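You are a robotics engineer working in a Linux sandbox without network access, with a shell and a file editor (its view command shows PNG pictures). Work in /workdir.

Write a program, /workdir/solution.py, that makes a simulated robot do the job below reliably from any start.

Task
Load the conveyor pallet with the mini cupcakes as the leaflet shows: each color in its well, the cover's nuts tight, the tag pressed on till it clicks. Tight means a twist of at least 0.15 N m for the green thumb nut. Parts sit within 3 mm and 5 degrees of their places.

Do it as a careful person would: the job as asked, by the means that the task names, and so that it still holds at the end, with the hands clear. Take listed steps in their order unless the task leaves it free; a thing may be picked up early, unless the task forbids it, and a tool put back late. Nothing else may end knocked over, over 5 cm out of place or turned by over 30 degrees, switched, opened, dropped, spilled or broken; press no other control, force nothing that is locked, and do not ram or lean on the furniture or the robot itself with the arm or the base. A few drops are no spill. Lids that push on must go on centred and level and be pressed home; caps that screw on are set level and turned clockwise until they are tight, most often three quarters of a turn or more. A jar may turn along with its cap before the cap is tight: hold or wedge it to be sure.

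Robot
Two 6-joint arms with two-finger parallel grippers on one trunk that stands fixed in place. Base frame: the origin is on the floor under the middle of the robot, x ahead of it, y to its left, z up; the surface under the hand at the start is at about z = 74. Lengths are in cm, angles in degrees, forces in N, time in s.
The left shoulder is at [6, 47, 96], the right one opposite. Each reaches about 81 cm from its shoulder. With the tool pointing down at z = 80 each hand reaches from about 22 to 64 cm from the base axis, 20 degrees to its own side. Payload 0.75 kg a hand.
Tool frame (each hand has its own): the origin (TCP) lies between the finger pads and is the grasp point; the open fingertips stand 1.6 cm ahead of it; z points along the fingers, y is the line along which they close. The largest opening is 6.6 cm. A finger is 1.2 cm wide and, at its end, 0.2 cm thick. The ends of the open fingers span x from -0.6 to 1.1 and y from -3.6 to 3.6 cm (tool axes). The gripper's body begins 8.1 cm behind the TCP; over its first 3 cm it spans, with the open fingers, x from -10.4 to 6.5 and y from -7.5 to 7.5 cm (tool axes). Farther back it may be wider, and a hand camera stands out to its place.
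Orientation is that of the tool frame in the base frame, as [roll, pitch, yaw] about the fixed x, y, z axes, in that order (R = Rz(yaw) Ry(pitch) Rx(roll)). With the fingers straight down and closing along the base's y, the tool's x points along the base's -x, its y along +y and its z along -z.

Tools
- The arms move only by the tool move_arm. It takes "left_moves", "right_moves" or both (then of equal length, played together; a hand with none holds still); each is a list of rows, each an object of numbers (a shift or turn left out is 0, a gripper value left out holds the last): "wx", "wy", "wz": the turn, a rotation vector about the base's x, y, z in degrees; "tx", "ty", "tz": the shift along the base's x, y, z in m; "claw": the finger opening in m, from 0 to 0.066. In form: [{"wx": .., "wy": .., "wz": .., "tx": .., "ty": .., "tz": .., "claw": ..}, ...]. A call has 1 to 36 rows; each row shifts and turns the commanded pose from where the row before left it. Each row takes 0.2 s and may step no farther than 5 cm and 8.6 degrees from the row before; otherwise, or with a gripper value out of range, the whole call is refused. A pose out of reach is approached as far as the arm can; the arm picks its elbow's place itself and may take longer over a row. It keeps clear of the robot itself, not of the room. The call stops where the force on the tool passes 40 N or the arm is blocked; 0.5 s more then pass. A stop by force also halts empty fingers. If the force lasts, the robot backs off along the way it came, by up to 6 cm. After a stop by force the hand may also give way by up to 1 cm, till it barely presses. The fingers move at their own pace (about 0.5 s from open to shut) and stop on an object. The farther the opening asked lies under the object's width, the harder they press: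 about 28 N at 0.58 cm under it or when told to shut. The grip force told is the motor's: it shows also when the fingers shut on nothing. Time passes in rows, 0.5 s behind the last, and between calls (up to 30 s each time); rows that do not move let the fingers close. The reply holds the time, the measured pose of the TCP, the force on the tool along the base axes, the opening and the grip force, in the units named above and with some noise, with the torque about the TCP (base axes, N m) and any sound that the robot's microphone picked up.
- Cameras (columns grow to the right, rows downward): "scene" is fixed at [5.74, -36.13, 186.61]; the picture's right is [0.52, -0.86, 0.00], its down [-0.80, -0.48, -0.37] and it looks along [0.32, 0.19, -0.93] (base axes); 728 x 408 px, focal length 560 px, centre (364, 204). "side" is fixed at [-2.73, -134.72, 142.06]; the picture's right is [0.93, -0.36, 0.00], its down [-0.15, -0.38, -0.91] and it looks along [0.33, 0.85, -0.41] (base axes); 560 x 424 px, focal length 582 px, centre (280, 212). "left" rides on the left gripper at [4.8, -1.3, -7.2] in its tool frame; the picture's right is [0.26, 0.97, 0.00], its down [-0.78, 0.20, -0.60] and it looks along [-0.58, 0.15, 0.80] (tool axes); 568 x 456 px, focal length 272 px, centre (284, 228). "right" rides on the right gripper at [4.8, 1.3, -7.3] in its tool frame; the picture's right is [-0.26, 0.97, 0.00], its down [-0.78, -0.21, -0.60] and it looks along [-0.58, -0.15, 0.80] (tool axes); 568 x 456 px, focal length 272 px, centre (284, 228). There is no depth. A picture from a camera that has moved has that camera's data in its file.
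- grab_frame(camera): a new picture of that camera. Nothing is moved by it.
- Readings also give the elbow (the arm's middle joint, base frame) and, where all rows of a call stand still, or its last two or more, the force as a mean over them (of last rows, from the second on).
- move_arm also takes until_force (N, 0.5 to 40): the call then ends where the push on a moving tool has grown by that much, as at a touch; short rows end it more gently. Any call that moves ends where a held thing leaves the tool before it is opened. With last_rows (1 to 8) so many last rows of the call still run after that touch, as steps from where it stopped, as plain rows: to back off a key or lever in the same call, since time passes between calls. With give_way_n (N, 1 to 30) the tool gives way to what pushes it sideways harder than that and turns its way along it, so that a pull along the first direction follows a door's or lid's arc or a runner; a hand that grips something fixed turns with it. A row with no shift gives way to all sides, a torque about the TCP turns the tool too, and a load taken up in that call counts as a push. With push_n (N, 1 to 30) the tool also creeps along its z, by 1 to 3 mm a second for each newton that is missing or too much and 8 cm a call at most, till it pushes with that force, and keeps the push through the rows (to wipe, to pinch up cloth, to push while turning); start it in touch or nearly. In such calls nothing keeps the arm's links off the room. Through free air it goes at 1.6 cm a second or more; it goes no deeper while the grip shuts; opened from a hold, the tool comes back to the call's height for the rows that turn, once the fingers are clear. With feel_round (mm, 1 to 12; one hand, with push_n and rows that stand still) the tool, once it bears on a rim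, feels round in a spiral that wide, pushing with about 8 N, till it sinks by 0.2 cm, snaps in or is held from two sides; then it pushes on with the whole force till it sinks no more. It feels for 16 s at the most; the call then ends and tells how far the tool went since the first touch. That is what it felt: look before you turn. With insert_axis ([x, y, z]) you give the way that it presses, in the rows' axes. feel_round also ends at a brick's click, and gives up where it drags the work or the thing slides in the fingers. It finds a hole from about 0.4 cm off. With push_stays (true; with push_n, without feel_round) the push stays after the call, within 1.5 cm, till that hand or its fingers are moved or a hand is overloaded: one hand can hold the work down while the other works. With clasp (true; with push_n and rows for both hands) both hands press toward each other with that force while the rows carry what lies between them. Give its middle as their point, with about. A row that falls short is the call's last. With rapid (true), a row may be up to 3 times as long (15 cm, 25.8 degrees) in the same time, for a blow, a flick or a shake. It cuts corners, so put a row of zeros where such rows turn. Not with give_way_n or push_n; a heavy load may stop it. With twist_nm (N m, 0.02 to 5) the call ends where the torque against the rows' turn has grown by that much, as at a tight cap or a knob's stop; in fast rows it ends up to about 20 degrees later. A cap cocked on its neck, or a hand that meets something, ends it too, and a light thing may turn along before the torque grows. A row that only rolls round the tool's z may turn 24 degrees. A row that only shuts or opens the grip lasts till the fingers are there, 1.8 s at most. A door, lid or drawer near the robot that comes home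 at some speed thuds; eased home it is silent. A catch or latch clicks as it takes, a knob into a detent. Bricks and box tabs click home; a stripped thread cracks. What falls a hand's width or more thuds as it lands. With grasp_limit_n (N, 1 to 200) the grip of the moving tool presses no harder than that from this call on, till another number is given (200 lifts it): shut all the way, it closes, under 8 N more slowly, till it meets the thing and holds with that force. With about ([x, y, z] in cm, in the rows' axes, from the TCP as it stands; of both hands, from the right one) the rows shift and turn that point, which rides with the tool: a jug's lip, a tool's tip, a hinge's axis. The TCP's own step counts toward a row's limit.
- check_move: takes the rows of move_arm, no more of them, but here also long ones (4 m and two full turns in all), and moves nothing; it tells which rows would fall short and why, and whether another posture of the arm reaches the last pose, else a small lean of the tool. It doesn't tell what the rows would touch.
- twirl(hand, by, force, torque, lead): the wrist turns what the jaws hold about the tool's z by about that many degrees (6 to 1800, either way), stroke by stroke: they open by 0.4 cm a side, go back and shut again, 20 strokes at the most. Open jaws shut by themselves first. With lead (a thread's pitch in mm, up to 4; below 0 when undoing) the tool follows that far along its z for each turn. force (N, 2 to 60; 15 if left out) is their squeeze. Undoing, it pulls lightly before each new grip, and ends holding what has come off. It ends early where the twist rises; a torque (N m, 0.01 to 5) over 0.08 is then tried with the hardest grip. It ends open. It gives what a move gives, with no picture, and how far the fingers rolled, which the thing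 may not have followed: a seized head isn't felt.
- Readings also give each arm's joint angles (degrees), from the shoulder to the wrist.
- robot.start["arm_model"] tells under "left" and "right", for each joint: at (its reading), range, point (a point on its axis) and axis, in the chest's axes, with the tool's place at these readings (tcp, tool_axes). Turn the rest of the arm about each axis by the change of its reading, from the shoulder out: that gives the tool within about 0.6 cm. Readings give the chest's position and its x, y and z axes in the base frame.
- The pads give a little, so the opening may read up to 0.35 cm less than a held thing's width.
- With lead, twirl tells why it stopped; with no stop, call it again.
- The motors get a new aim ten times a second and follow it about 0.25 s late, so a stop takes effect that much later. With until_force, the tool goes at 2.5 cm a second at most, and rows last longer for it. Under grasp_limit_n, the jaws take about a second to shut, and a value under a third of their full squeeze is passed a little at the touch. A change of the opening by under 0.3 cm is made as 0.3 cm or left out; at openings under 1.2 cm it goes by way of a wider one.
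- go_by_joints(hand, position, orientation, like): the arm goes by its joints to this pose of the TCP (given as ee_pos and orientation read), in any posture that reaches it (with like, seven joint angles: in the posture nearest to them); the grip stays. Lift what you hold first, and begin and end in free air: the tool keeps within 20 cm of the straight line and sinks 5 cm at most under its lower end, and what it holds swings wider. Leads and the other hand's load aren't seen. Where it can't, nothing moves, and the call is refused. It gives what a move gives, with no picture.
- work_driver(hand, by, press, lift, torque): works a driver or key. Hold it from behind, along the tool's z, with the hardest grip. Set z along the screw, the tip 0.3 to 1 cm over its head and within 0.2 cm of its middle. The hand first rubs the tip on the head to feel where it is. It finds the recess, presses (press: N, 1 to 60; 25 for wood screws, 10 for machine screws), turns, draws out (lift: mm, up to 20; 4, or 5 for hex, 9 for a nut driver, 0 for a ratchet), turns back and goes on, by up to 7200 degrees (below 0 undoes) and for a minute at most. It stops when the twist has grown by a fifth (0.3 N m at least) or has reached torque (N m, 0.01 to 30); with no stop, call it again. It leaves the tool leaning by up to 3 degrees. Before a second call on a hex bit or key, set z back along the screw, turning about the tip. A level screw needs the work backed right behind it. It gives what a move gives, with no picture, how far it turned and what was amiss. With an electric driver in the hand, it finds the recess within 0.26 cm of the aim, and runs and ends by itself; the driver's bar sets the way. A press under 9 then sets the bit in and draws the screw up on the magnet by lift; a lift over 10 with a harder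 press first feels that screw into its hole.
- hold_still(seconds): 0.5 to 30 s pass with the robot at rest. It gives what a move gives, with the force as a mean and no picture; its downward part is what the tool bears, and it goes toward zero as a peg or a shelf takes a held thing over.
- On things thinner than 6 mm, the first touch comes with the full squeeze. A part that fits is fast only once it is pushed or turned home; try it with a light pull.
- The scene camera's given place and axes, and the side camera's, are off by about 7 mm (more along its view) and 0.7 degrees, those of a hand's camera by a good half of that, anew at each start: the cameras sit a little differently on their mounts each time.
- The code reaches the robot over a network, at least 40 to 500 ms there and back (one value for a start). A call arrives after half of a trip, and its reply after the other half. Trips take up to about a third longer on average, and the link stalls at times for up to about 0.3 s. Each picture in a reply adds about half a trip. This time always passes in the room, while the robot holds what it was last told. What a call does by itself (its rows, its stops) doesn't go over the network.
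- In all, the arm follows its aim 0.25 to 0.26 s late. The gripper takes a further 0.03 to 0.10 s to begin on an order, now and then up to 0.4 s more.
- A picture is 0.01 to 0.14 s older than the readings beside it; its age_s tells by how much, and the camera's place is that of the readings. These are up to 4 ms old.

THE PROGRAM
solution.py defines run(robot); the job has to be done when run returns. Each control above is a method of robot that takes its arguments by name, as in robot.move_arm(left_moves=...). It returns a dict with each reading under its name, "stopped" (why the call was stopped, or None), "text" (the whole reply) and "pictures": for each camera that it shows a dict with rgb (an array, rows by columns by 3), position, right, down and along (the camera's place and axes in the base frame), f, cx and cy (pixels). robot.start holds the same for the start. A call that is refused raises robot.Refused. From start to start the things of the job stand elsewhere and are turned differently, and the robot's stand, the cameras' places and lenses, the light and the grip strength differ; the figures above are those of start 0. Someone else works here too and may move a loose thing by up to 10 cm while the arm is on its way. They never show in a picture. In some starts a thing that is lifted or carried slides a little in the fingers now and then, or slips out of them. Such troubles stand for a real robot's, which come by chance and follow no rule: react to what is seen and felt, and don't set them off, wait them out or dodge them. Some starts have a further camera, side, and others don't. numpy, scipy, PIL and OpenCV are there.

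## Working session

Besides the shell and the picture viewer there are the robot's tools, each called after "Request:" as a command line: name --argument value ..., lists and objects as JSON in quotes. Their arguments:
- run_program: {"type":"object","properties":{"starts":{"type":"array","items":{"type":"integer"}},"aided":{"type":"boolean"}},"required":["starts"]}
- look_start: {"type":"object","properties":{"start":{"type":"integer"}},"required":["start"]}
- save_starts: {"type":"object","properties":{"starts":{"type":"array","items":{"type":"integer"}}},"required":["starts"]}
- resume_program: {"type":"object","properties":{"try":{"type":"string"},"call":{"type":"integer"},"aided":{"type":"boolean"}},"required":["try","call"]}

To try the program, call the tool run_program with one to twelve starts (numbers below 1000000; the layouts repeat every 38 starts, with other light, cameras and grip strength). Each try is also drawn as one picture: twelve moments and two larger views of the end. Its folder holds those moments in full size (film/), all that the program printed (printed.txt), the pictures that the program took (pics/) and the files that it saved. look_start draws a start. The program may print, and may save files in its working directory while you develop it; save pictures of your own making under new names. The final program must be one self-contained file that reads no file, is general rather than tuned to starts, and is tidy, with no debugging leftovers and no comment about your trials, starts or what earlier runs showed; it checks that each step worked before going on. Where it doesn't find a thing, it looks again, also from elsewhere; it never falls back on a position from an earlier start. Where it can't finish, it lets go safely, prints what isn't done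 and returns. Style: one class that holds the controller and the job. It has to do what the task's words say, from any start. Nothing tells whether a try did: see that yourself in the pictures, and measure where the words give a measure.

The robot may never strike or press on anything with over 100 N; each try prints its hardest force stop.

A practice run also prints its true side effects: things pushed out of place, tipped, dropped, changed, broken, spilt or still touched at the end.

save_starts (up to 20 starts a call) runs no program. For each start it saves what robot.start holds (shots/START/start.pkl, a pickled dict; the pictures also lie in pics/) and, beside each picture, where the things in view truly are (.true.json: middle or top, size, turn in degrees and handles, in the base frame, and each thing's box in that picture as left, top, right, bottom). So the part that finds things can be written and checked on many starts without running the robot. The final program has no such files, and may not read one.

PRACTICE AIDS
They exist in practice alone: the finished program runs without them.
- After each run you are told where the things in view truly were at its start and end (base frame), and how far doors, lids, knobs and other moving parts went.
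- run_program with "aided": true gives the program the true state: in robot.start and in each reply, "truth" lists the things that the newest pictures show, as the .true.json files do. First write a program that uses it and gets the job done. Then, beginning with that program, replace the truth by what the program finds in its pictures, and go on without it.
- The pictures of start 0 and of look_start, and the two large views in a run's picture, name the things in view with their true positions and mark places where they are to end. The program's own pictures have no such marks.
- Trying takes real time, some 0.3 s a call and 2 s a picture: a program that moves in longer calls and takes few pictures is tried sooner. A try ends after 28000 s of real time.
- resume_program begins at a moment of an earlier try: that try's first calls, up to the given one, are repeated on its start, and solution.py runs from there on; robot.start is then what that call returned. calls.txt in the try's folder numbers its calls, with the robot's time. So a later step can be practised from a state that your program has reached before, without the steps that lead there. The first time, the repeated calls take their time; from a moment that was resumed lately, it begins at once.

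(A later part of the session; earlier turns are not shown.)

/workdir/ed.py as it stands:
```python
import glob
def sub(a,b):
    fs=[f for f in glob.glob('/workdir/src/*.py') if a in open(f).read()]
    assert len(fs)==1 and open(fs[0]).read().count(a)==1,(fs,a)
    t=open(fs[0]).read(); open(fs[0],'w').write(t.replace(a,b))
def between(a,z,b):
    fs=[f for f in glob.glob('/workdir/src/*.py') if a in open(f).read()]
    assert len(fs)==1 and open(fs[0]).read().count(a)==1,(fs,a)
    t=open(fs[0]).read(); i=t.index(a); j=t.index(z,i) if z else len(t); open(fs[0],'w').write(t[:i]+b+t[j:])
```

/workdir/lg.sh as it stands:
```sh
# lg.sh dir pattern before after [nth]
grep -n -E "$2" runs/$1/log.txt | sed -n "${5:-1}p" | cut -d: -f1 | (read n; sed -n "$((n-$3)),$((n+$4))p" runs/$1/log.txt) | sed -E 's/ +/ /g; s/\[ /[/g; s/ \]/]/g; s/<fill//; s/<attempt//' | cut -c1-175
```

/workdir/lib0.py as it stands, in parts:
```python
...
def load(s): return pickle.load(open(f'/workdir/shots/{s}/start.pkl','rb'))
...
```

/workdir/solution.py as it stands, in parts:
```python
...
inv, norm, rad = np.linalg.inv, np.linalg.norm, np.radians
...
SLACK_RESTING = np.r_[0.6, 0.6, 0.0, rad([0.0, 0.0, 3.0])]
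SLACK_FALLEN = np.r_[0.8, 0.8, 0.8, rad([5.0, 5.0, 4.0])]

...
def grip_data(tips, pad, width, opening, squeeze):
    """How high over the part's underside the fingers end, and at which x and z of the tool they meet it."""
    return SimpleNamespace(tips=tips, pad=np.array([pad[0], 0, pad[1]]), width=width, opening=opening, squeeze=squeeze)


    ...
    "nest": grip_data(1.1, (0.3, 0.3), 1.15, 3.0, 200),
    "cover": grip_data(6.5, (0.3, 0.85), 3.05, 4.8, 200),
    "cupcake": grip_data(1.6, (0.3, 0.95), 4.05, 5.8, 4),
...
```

```bash
cd /workdir && ls runs/036_start56; python - <<'EOF'
import pickle,numpy as np
L=pickle.load(open('runs/036_start56/log.pkl','rb'))
last=None
for e in L:
    for a in e['truth'] or []:
        if 'brown' in a['name'] and np.hypot(a['centre'][0]-49.5,a['centre'][1]+12)<2:
            k=(a['centre'],a['tilt'],a.get('size'),{k:v for k,v in a.items() if k not in('centre','tilt','size','box','name','handles','boxes')})
            if str(k)!=last: print(e['n'],round(e['clock']),e['tag'],k); last=str(k)
EOF
grep -n -E "== |!!!" runs/036_start56/log.txt | cut -c1-140 | tail -50
```

```text
calls.txt
film
film.png
log.pkl
log.txt
pics
printed.txt
solution.py
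80 438 watch<hover<set_down ([49.9, -11.9, 83.4], 0, [4.5, 4.5, 5.5], {'yaw': -45.0, 'foot_top_z': [80.6, 86.1]})
81 441 watch<hover<set_down ([49.8, -12.0, 79.8], 0, [4.5, 4.5, 5.5], {'yaw': -45.0, 'foot_top_z': [77.1, 82.6]})
82 452 set_down<seat_cupcake<fill ([49.7, -12.0, 77.8], 0, [4.5, 4.5, 5.5], {'yaw': -44.0, 'foot_top_z': [75.1, 80.5]})
116 635 recheck<survey<attempt ([49.4, -12.0, 77.9], 3, [4.5, 4.5, 5.5], {'yaw': -43.0, 'foot_top_z': [75.0, 80.7]})
122 671 ear_height<fit_plate<fill ([49.5, -12.0, 77.8], 0, [4.5, 4.5, 5.5], {'yaw': -43.0, 'foot_top_z': [75.1, 80.5]})
3:== survey t11
17:== calibrate t11 
33:== calibrate t34 
50:== put_aside t59 green nut [-6.  9.  0.] 
51:== take t59 green nut left lean 0 cost 3.3
74:== put_aside t102 green nut [-6.  9.  0.] 
75:== take t102 green nut right lean 0 cost 3.3
99:== slide t144 [-6.  9.  0.] 
129:== fit_plate t199 nest
130:== take t199 nest right lean 6 cost 1.3
152:== DROP [-0.03  0.37] -1.9601301350078266
154:== FAILED fit_plate RuntimeError('TEST drop')
155:== MISHAP TEST drop
156:== WITHDRAW
161:== survey t253
178:== fit_plate t263 nest
179:== take t263 nest right lean 12 cost 1.9
221:== FAILED fit_plate RuntimeError('TEST false alarm')
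222:== MISHAP TEST false alarm
223:== WITHDRAW
228:== survey t329
245:== fit_plate t339 nest
246:== seat_cupcake t339 pink cupcake
247:== take t339 pink cupcake right lean 24 cost 4.6
277:== seat_cupcake t380 white cupcake
278:== take t380 white cupcake right lean 12 cost 4.4
306:== seat_cupcake t415 brown cupcake
307:== take t415 brown cupcake right lean 0 cost 2.7
336:== seat_cupcake t452 white cupcake
337:== take t452 white cupcake left lean 6 cost 2.9
367:== seat_cupcake t493 brown cupcake
368:== take t493 brown cupcake right lean 12 cost 3.2
399:== seat_cupcake t535 pink cupcake
400:== take t535 pink cupcake right lean 0 cost 2.5
428:== fit_plate t569 cover
429:== take t569 cover left lean 24 cost 3.7
454:== DROP [0.28 0.47] 1.6962996336958989
456:== FAILED fit_plate RuntimeError('TEST drop')
457:== MISHAP TEST drop
458:== WITHDRAW
463:== survey t630
478:== fit_plate t643 cover
479:== take t643 cover right lean 6 cost 2.1
522:== FAILED fit_plate RuntimeError('TEST false alarm')
523:== MISHAP TEST false alarm
524:== WITHDRAW
529:== survey t714
540:== fit_plate t724 cover
541:== WITHDRAW
```

```bash
cd /workdir && sed -n '450,510p' runs/036_start56/log.txt | grep -v search | sed -E 's/ +/ /g; s/\[ /[/g; s/ \]/]/g; s/<fill//; s/<attempt//' | cut -c1-170; echo; bash lg.sh 036_start62 "DROP" 3 32 2 | grep -v "search scene"
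```

```text
 #114 ear_height left pallet ok p0.86 l210 s1 true [46.3, -5.0, 75.9] tilt 0 off [-0.09 0.07 -0.01]
 #115 ear_height right pallet ok p0.99 l407 s1 true [46.3, -5.0, 75.9] tilt 0 off [0.17 0.28 -0.01]
 #115 ear_height right nest ok p0.73 l685 s1 true [46.2, -5.1, 77.8] tilt 0 off [0.18 0.34 0.02] rel [0.05 -0.09 2.03] tl 0.4
 #115 ear_height right cover ok p0.98 l397 s3 true [46.4, -5.0, 83.4] tilt 1 off [0.17 0.31 -0.01] rel [3.36 0.06 7.64] tl 0.6
== DROP [0.28 0.47] 1.6962996336958989
t613 wiggle_on<fit_plate left [46.04 -4.5 86.73] err [-0.05 -0.2 0.52] [-0.5 -0.5 -0.] F [1.0, 0.4, -3.8] w 3.04 
== FAILED fit_plate RuntimeError('TEST drop')
== MISHAP TEST drop
== WITHDRAW
t617 rise<withdraw<withdraw right [41.72 -21.26 93.19] err [0.03 0.14 0.11] [0.3 0. 0.5] F [2.1, 1.2, -0.6] w 6.6 
t622 travel<park<withdraw right [1. -19.5 100.] err [0.01 -0. 0.24] [0.4 -0. -0.1] F [1.1, -1.7, -2.5] w 6.6 
t624 rise<withdraw<withdraw left [46.06 -4.43 90.33] err [0.04 -0.08 0.] [-0. -0. -0.3] F [-3.2, 5.0, -2.3] w 5.95 
t630 travel<park<withdraw left [1. 19.5 100.] err [-0.02 -0.18 -0.01] [-0.1 -0. -0.] F [0.6, 1.1, -2.2] w 5.95 
== survey t630
t635 travel<aim_camera<recheck right [44.06 -6.3 93.24] err [-0.01 0.04 -0.39] [-0.2 0. -0.] F [0.1, 0.0, -0.8] w 6.6 
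 #116 recheck right pallet ok p0.99 l560 s0 true [46.3, -5.0, 75.9] tilt 0 off [0.18 0.29 -0.01]
 #116 recheck right nest BAD p0.20 l604 s1 true [46.1, -5.1, 77.9] tilt 6 off [0.28 0.33 -0.07] rel [0.05 -0.09 2.04] tl 0.4
 #116 recheck right cover BAD p0.41 l326 s4 true [45.0, -4.6, 81.6] tilt 15 off [1.06 0.22 -0.8] rel [-0.32 -0.43 2.91] tl 0.0
t638 travel<aim_camera<recheck right [40.34 -10.25 91.3] err [0.08 -0.11 -0.05] [-0.3 0. -0.1] F [-0.1, -1.0, -1.1] w 6.6 
 #117 recheck right pallet ok p0.96 l515 s0 true [46.3, -5.0, 75.9] tilt 0 off [0.18 0.29 -0.01]
 #117 recheck right nest BAD p0.35 l713 s2 true [46.1, -5.1, 77.9] tilt 6 off [0.28 0.33 -0.07] rel [0.05 -0.09 2.03] tl 0.4
 #117 recheck right cover ok p0.94 l487 s11 true [45.0, -4.6, 81.6] tilt 15 off [0.14 0.32 0.13] rel [-0.4 -0.35 3.97] tl 14.8
t643 travel<park<recheck right [1. -19.5 100.] err [0.09 0.24 0.22] [0.2 0.1 -0.] F [0.9, -2.4, -1.5] w 6.6 
== fit_plate t643 cover
== take t643 cover right lean 6 cost 2.1
t649 travel<reach_for<take right [41.54 -4.89 94.56] err [-0.01 0.05 -0.01] [0.1 -0.2 -0.] F [-5.5, -7.2, -2.6] w 4.86 
 #119 reach_for right pallet ok p0.98 l288 s0 true [46.3, -5.0, 75.9] tilt 0 off [0.17 0.3 -0.01]
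t652 reach_for<take<fetch right [42.81 -4.46 90.26] err [-0.25 -0.02 -0.22] [-0.3 0.3 -0.1] F [3.0, 4.8, 0.5] w 4.86 
 #120 reach_for right pallet ok p1.00 l242 s0 true [46.3, -5.0, 75.9] tilt 0 off [0.17 0.3 -0.01]
t654 reach_for<take<fetch right [44.07 -4.04 85.96] err [0.03 0.1 0.12] [-0.1 -0.1 -0.] F [-2.1, -1.9, -0.4] w 4.86 
 #121 reach_for right pallet ok p0.99 l242 s0 true [46.3, -5.0, 75.9] tilt 0 off [0.17 0.3 -0.01]
t656 settle<reach_for<take right [44.07 -4.04 85.96] err [-0.14 0.1 -0.12] [0.3 0.1 0.3] F [-0.8, -2.9, 0.3] w 4.86 
t657 settle<reach_for<take right [44.07 -4.04 85.96] err [-0.05 -0.07 -0.11] [-0.1 0. -0.3] F [1.8, 2.5, 0.2] w 4.86 
t658 settle<reach_for<take right [44.07 -4.04 85.96] err [0.03 0.06 0.16] [0. -0.1 -0.] F [-1.5, -2.1, -1.0] w 4.86 
GRIP right cover 3.07 27.2
t663 take<fetch<fit_plate right [43.95 -4.19 88.8] err [0.16 0.2 0.67] [0.8 -0.6 -0.1] F [-4.9, -5.4, -4.0] w 3.07 
t666 travel<fit_plate right [46.35 -4.64 91.22] err [-0.04 -0.09 -0.21] [-0.2 0.3 0.3] F [5.5, 6.7, -0.1] w 3.07 
t671 travel<aim_camera<fit_plate left [39.18 10.01 88.11] err [-0.01 -0.27 -0.22] [-0. 0.1 0.3] F [-0.7, 2.2, 1.8] w 6.55 
 #122 ear_height right pallet ok p0.81 l595 s0 true [46.3, -5.0, 75.9] tilt 0 off [0.17 0.3 -0.01]
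 #123 ear_height left pallet ok p0.98 l359 s1 true [46.3, -5.0, 75.9] tilt 0 off [0.17 0.3 -0.01]
 #123 ear_height left nest ok p0.84 l754 s3 true [46.3, -5.1, 77.8] tilt 0 off [0.06 0.34 0.03] rel [0.05 -0.09 2.04] tl 0.4
 #123 ear_height left cover ok p0.92 l146 s2 true [46.2, -5.0, 87.1] tilt 1 off [0.22 0.39 0.1] rel [0.83 -0.2 8.07] tl 1.2
t674 fit_plate right [46.44 -4.58 87.3] err [0.09 0.12 0.05] [0.2 -0.1 -0.1] F [-1.2, -2.1, -1.6] w 3.07 
 #124 ear_height right pallet ok p0.90 l310 s0 true [46.3, -5.0, 75.9] tilt 0 off [0.17 0.3 -0.01]
 #125 ear_height left pallet ok p0.89 l360 s1 true [46.3, -5.0, 75.9] tilt 0 off [0.17 0.3 -0.01]
 #125 ear_height left nest ok p0.79 l755 s1 true [46.3, -5.1, 77.8] tilt 0 off [0.06 0.34 0.03] rel [0.05 -0.09 2.04] tl 0.3
 #125 ear_height left cover ok p0.84 l441 s5 true [46.1, -5.2, 82.9] tilt 1 off [0.15 0.3 0.13] rel [0.89 -0.09 8.08] tl 0.5
t677 settle<wiggle_on<wiggle_on right [46.49 -4.5 86.26] err [-0.03 0.1 0.11] [0.2 -0.3 0.1] F [-2.0, -3.0, -2.4] w 3.07 
t678 settle<wiggle_on<wiggle_on right [46.49 -4.5 86.26] err [-0.05 -0.07 0.1] [0.1 0.1 0.1] F [3.4, 2.9, -1.0] w 3.07 
t680 settle<wiggle_on<wiggle_on right [46.49 -4.5 86.26] err [-0. -0.03 0.09] [0.2 -0. 0.1] F [2.6, 1.7, -2.4] w 3.07 
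t681 settle<wiggle_on<wiggle_on right [46.49 -4.5 86.26] err [0.05 0. 0.1] [0.3 -0.1 0.1] F [1.0, 0.9, -2.6] w 3.07 
 #126 ear_height right pallet ok p1.00 l299 s1 true [46.3, -5.0, 75.9] tilt 0 off [0.17 0.3 -0.01]
 #127 ear_height left pallet ok p0.84 l353 s0 true [46.3, -5.0, 75.9] tilt 0 off [0.17 0.3 -0.01]
 #127 ear_height left nest ok p0.79 l760 s1 true [46.3, -5.1, 77.8] tilt 0 off [0.06 0.35 0.03] rel [0.05 -0.09 2.04] tl 0.3
 #127 ear_height left cover ok p0.93 l544 s1 true [46.3, -5.0, 81.8] tilt 0 off [0.09 0.09 -0.03] rel [1.04 -0.15 8.25] tl 0.3
t688 wiggle_on<wiggle_on<fit_plate right [46.51 -4.29 85.1] err [-0.06 0.05 -0.05] [0. -0.1 -0.1] F [-7.5, -9.0, -2.1] w 3.07 

 #101 ear_height right pallet ok p0.99 l414 s3 true [45.2, -4.7, 75.9] tilt 0 off [-0.03 0.4 -0.01]
 #101 ear_height right nest ok p0.84 l689 s1 true [45.1, -4.7, 77.8] tilt 0 off [0.03 0.38 0.03] rel [0.02 -0.03 2.03] tl 0.5
 #101 ear_height right cover ok p0.94 l428 s3 true [45.2, -4.6, 82.9] tilt 1 off [0.01 0.34 0.07] rel [2.58 0.05 7.93] tl 0.9
== DROP [0.25 0.26] -0.09754512354356257
t537 wiggle_on<fit_plate left [44.97 -4.14 86.73] err [-0.07 -0.07 -0.16] [-0. 0.1 -0.1] F [-9.4, 13.1, -3.3] w 3.02 
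== FAILED fit_plate RuntimeError('TEST drop')
== MISHAP TEST drop
== WITHDRAW
t541 rise<withdraw<withdraw right [41.47 -19.92 93.31] err [0.22 0.03 0.19] [0. -0.3 -0.1] F [-4.4, -2.9, -1.9] w 6.59 
t546 travel<park<withdraw right [1. -19.5 100.] err [-0.23 0.13 0.25] [0.6 0.2 0.1] F [1.0, -1.0, -2.6] w 6.59 
t549 rise<withdraw<withdraw left [45.05 -4.15 91.31] err [-0.18 0.14 -0.24] [0.3 0.4 -0.1] F [-1.1, 2.2, -0.5] w 6.02 
t554 travel<park<withdraw left [1. 19.5 100.] err [-0.13 -0.06 -0.07] [0.7 -0.2 -0.3] F [0.7, 0.9, -0.1] w 6.02 
== survey t554
t560 travel<aim_camera<recheck right [43.35 -6.51 92.59] err [-0.11 -0.04 -0.24] [-0.2 0.4 0.] F [1.5, 1.0, -0.6] w 6.59 
 #102 recheck right pallet ok p0.95 l527 s0 true [45.2, -4.7, 75.9] tilt 0 off [-0.02 0.4 -0.01]
 #102 recheck right nest ok p0.71 l654 s1 true [45.0, -4.7, 77.9] tilt 5 off [0.64 0.24 -0.07] rel [0.16 0.48 2.03] tl 0.5
 #102 recheck right cover BAD p0.47 l512 s26 true [43.9, -4.3, 81.6] tilt 15 off [1.25 0.03 -0.8] rel [-0.03 -0.03 2.91] tl 0.0
t563 travel<aim_camera<recheck right [39.84 -10.34 90.67] err [-0.16 -0.17 -0.05] [-0.4 0.2 0.1] F [2.5, 3.8, -1.3] w 6.59 
 #103 recheck right pallet ok p0.97 l485 s0 true [45.2, -4.7, 75.9] tilt 0 off [-0.02 0.41 -0.01]
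 #103 recheck right nest BAD p0.48 l542 s9 true [45.0, -4.7, 77.9] tilt 5 off [0.64 0.24 -0.07] rel [0.16 0.48 2.03] tl 0.5
 #103 recheck right cover BAD p0.49 l522 s5 true [43.9, -4.3, 81.6] tilt 15 off [1.25 0.04 -0.8] rel [-0.03 -0.03 2.91] tl 0.0
t568 travel<park<recheck right [1. -19.5 100.] err [0.03 0.3 0.08] [0.5 -0. 0.2] F [0.3, -3.1, -2.4] w 6.59 
t574 travel<aim_camera<recheck left [42.13 -0.52 92.65] err [0.03 -0.04 -0.1] [0. 0.3 0.1] F [-0.9, 0.5, -1.6] w 6.59 
 #104 recheck left pallet ok p0.98 l356 s1 true [45.2, -4.7, 75.9] tilt 0 off [-0.02 0.41 -0.01]
 #104 recheck left nest BAD p0.59 l567 s7 true [45.0, -4.7, 77.9] tilt 5 off [0.64 0.24 -0.07] rel [0.16 0.48 2.03] tl 0.5
 #104 recheck left cover BAD p0.51 l205 s6 true [43.9, -4.3, 81.6] tilt 15 off [1.25 0.04 -0.8] rel [-0.03 -0.03 2.91] tl 0.0
t576 travel<aim_camera<recheck left [39.6 2.78 90.72] err [0.02 0.07 -0.13] [0.4 0.1 -0.2] F [1.8, -3.0, -0.8] w 6.59 
 #105 recheck left pallet ok p0.98 l364 s1 true [45.2, -4.7, 75.9] tilt 0 off [-0.02 0.4 -0.01]
 #105 recheck left nest BAD p0.43 l517 s4 true [45.0, -4.7, 77.9] tilt 5 off [0.64 0.24 -0.07] rel [0.16 0.48 2.03] tl 0.5
 #105 recheck left cover BAD p0.48 l436 s3 true [43.9, -4.3, 81.6] tilt 15 off [1.25 0.04 -0.8] rel [-0.03 -0.03 2.91] tl 0.0
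t582 travel<park<recheck left [1. 19.5 100.] err [-0.03 -0.1 0.03] [-0. 0. -0.] F [1.5, 4.0, -2.0] w 6.59 
```

```bash
cd /workdir && python - <<'EOF'
from ed import *
sub('SLACK_FALLEN = np.r_[0.8, 0.8, 0.8, rad([5.0, 5.0, 4.0])]','SLACK_FALLEN = np.r_[0.8, 0.8, 0.8, rad([8.0, 5.0, 4.0])]')
sub('"cover": grip_data(6.5,','"cover": grip_data(6.32,')
EOF
cat dall.sh; cat src/*.py > solution.py; nproc; (time bash dall.sh) 2>&1 | tail -50
```

```text
(python3 dry.py $(seq 0 18) > v/d0.txt &  python3 dry.py $(seq 19 37) > v/d1.txt; wait); cat v/d0.txt v/d1.txt | sed -E 's/\([0-5]\.[0-9]\)//g' | cut -c1-230
2
0 17s gr*:L0 SLIDE[-3.  9.][12, 0] ne:R0 pi:R18 wh:R6 br:R0 wh:L0 br:R0 pi:R0 co:L18 gr:R0 gr*:L30 gr:L0 or:R6 
1 23s gr*:L0 gr*:R18(8.2) SLIDE[-3.   7.5][6, 0] ne:R0 pi:R6 br:R0 wh:R18(6.9) wh:L0 br:R6 pi:R0 co:L18 gr:L0 gr:R0 or:R12 
2 14s SLIDE[-7.5  3. ][18, 0] ne:R12 wh:L12 br:L0 pi:R0 pi:L18 br:R24 wh:R0 co:L18 gr:L0 gr*:L18 gr:R0 or*:R0 or:L12 
3 18s br*:L0 br*:R0 SLIDE[-10.5  -1.5][0, 6] ne:R6 wh:R18 pi:L6 br:R0 br:L0 wh:L0 pi:R0 co:L12 gr:L0 gr*:L0 gr:R0 or:R12 
4 22s br*:L0 wh*:R0 pi*:R0 SLIDE[-7.5 -7.5][0, 0] ne:R0 br:R6 wh:R6 pi:L0 pi:R0 wh:L0 br:L6 co:L6 gr:L0 gr*:L0 gr:R0 or*:R35(7.0) or:R6 
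5 26s wh*:L0 br*:R0 pi*:R6 gr*:L0 gr*:R0 SLIDE[-13.5  10.5][24, 0] ne:R0 wh:L24 pi:R6 br:R0 wh:L0 br:R6 pi:R0 co:L12 gr:R0 gr:L0 or:R6 
6 16s br*:L0 wh*:R0 SLIDE[-10.5   0. ][12, 0] ne:R6 pi:R24 wh:R6 br:R0 br:L6 wh:L0 pi:R0 co:L18 gr:L0 gr*:L0 gr:R0 or:R6 
7 18s br*:L0 SLIDE[-3.  6.][0, 0] ne:R0 wh:R0 pi:L0 br:R0 wh:L0 br:L0 pi:R0 co:L6 gr:L0 gr*:L6(8.3) gr:R0 or:R12 
8 19s br*:L0 br*:R0 wh*:R0 SLIDE[-9.   1.5][6, 0] ne:R0 pi:R24 wh:R6 br:R0 br:L6 wh:L0 pi:R0 co:L12 gr:L0 gr:R0 or:R18 
9 19s br*:R0 wh*:R0 SLIDE[-9.  3.][12, 0] ne:R0 pi:R12 br:R0 wh:R0 wh:L0 br:R6 pi:R0 co:L18 gr:R0 gr:L0 or:R6 
10 17s gr*:L0 SLIDE[-1.5  4.5][6, 0] ne:R0 pi:R24 wh:R12 br:R0 br:R6 wh:L0 pi:R0 co:L18 gr:R0 gr:L0 or:R6 
11 22s br*:L0 wh*:R0 gr*:R35(7.9) SLIDE[-10.5  -1.5][0, 0] ne:R6 pi:L24 wh:L0 br:R0 pi:R0 wh:L0 br:L6 co:L0 gr:R0 gr:L0 or:R6 
12 21s br*:L0 br*:R0 or*:R0 SLIDE[-9.   1.5][6, 0] ne:R0 pi:R24 wh:R12 br:R0 br:L6 wh:L0 pi:R0 co:L12 gr:L0 gr*:L18 gr:R0 or:R6 
13 21s br*:R0 br*:R0 pi*:R0 gr*:R0 SLIDE[-12.   3.][24, 0] ne:R0 wh:R18 pi:R6 br:R0 wh:L12 br:R6 pi:R0 co:L30 gr:R0 gr:L0 or:R6 
14 23s wh*:R0 br*:R0 pi*:R0 SLIDE[-12.   3.][24, 0] ne:R0 pi:R6 br:R0 wh:R0 wh:R0 br:R6 pi:R0 co:L24 gr*:L24 gr:L0 gr*:L0 gr:R0 or:R6 
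15 18s wh*:R0 gr*:L0 gr*:R35(8.0) SLIDE[-4.5  3. ][12, 0] ne:R0 pi:R24 wh:R12 br:R0 wh:L0 br:R6 pi:R0 co:L24 gr:L0 gr:R0 or:R18 
16 20s br*:R0 wh*:R0 pi*:R0 or*:L6 SLIDE[-9.   4.5][12, 0] ne:R6 pi:L6 wh:R12 br:R0 br:L12 wh:L0 pi:R0 co:L18 gr*:L30 gr:R0 gr*:L12 gr:L0 or:R12 
17 19s gr*:L0 SLIDE[-3.  10.5][18, 0] ne:R0 pi:R24 wh:R12 br:R0 wh:L0 br:R6 pi:R0 co:L18 gr:L0 gr*:L18 gr:R0 or:R6 
18 20s gr*:L0 gr*:R0 SLIDE[-6.  9.][24, 0] ne:R6 pi:R24 wh:R12 br:R0 wh:L0 br:R6 pi:R0 co:L24 gr:L0 gr:R0 or:R6 
19 17s br*:L0 SLIDE[-9.   1.5][0, 0] ne:R0 pi:R18 wh:R6 br:R0 br:L0 wh:L0 pi:R0 co:L6 gr:R0 gr:L0 or:R6 
20 15s gr*:R30(7.0) SLIDE[-3.   1.5][6, 0] ne:R0 br:R18 pi:R12 wh:R0 wh:L6 br:R6 pi:R0 co:L24 gr:R0 gr*:L24 gr:L0 or:R6 
21 21s br*:R6 or*:R0 SLIDE[-12.   -4.5][0, 0] ne:R0 pi:L0 br:R0 wh:R0 wh:L0 br:L0 pi:R6 co:L6 gr:L0 gr*:L0 gr:R0 or:R6 
22 21s br*:L0 wh*:R0 pi*:R0 SLIDE[-7.5  1.5][12, 0] ne:R6 pi:L24 wh:R18 br:R0 br:R6 wh:L0 pi:R0 co:L18 gr:L0 gr*:L0 gr:R0 or:R6 
23 16s wh*:L0 gr*:L0 SLIDE[-6.  3.][12, 0] ne:R0 pi:R18 wh:R6 br:R0 wh:L6 br:R6 pi:R0 co:L24 gr:L0 gr*:L24(6.2) gr:R0 or:R6 
24 15s SLIDE[-1.5 -1.5][0, 0] ne:R0 pi:R18 wh:R6 br:R0 wh:L0 br:R0 pi:R0 co:L24 gr:L0 gr*:L0 gr:R0 or:R6 
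25 16s pi*:R0 SLIDE[-3.  -1.5][0, 0] ne:R12 pi:L24 wh:R24 br:R0 br:R18 pi:R0 wh:L0 co:L24 gr:R0 gr:L0 or:R6 
26 17s gr*:R42(8.6) SLIDE[-1.5  3. ][6, 0] ne:R0 pi:R18 wh:R6 br:R0 wh:L0 br:R6 pi:R0 co:L24 gr:L0 gr:R0 or:R6 
27 17s br*:L0 wh*:L0 pi*:L18 SLIDE[-9.  0.][0, 0] ne:R12 br:L24 wh:L12 pi:L0 wh:L0 br:L0 pi:R0 co:L6 gr*:L24 gr:R0 gr:L0 or*:L35(6.7) or:R6 
28 18s br*:R0 br*:R0 SLIDE[-12.    1.5][12, 0] ne:R0 pi:R0 br:R0 wh:R0 wh:L0 br:R0 pi:R0 co:L24 gr:L0 gr*:L6 gr:R0 or:R6 
29 18s wh*:L0 gr*:L42(10.4) SLIDE[-1.5  4.5][6, 0] ne:R0 pi:R18 wh:R6 br:R0 wh:L0 br:R6 pi:R0 co:L24 gr:R0 gr:L0 or:R12 
30 20s br*:R0 br*:R0 pi*:R0 SLIDE[-9.   4.5][18, 0] ne:R0 pi:R18 wh:R0 br:R0 wh:L0 br:R6 pi:R0 co:L24 gr:L0 gr*:L12 gr:R0 or*:R24 or:R6 
31 22s br*:L0 br*:R0 wh*:R0 gr*:R42(8.2) or*:R0 SLIDE[-12.   10.5][45, 0] ne:R0 pi:R12 br:R0 wh:R0 wh:L18 br:R6 pi:R0 co:L30 gr:R0 gr:L0 or:R6 
32 22s wh*:L6 br*:R0 pi*:R0 gr*:L6 gr*:R0 SLIDE[-10.5   4.5][12, 0] ne:R6 pi:R24 wh:L24(6.6) br:R0 wh:L0 br:R6 pi:R0 co:L12 gr:R0 gr:L0 or:R6 
33 19s br*:R18 br*:L6 wh*:R6 pi*:R0 SLIDE[-10.5   0. ][18, 6] ne:R6 pi:R24 wh:R12 br:R0 br:L18 wh:L6 pi:R0 co:L24 gr:L0 gr*:L30 gr:R0 or:R12 
34 24s br*:L0 br*:R6 wh*:R0 pi*:R0 pi*:R0 SLIDE[-13.5  -1.5][18, 12] ne:R6 pi:R24 wh:R12 br:R0 br:L18 wh:L0 pi:R0 co:L24 gr:L0 gr*:L18 gr:R0 or:R6 
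35 23s wh*:R30 br*:R0 br*:R0 wh*:R0 gr*:R0 SLIDE[-10.5   9. ][30, 0] ne:R6 pi:R24 wh:R12 br:R0 wh:R12 br:R6 pi:R0 co:L24 gr:R0 gr:L0 or:R6 
36 18s pi*:R0 gr*:L24(6.1) SLIDE[-3. -9.][0, 0] ne:R0 br:R12 wh:R12 pi:L6 br:L6 wh:L0 pi:R0 co:L18 gr:R0 gr:L0 or:R6 
37 20s gr*:L0 gr*:L0 SLIDE[-3.  9.][12, 0] ne:R0 pi:R18 wh:R6 br:R0 wh:L0 br:R6 pi:R0 co:L18 gr:R0 gr:L0 or:R18 

real	6m14.542s
user	12m6.221s
sys	0m2.549s
```

```bash
cd /workdir && cat src/*.py > solution.py && cp solution.py sol_037.py && python -m pyflakes solution.py 2>&1 | head
```

```text
python3.13: No module named pyflakes
```

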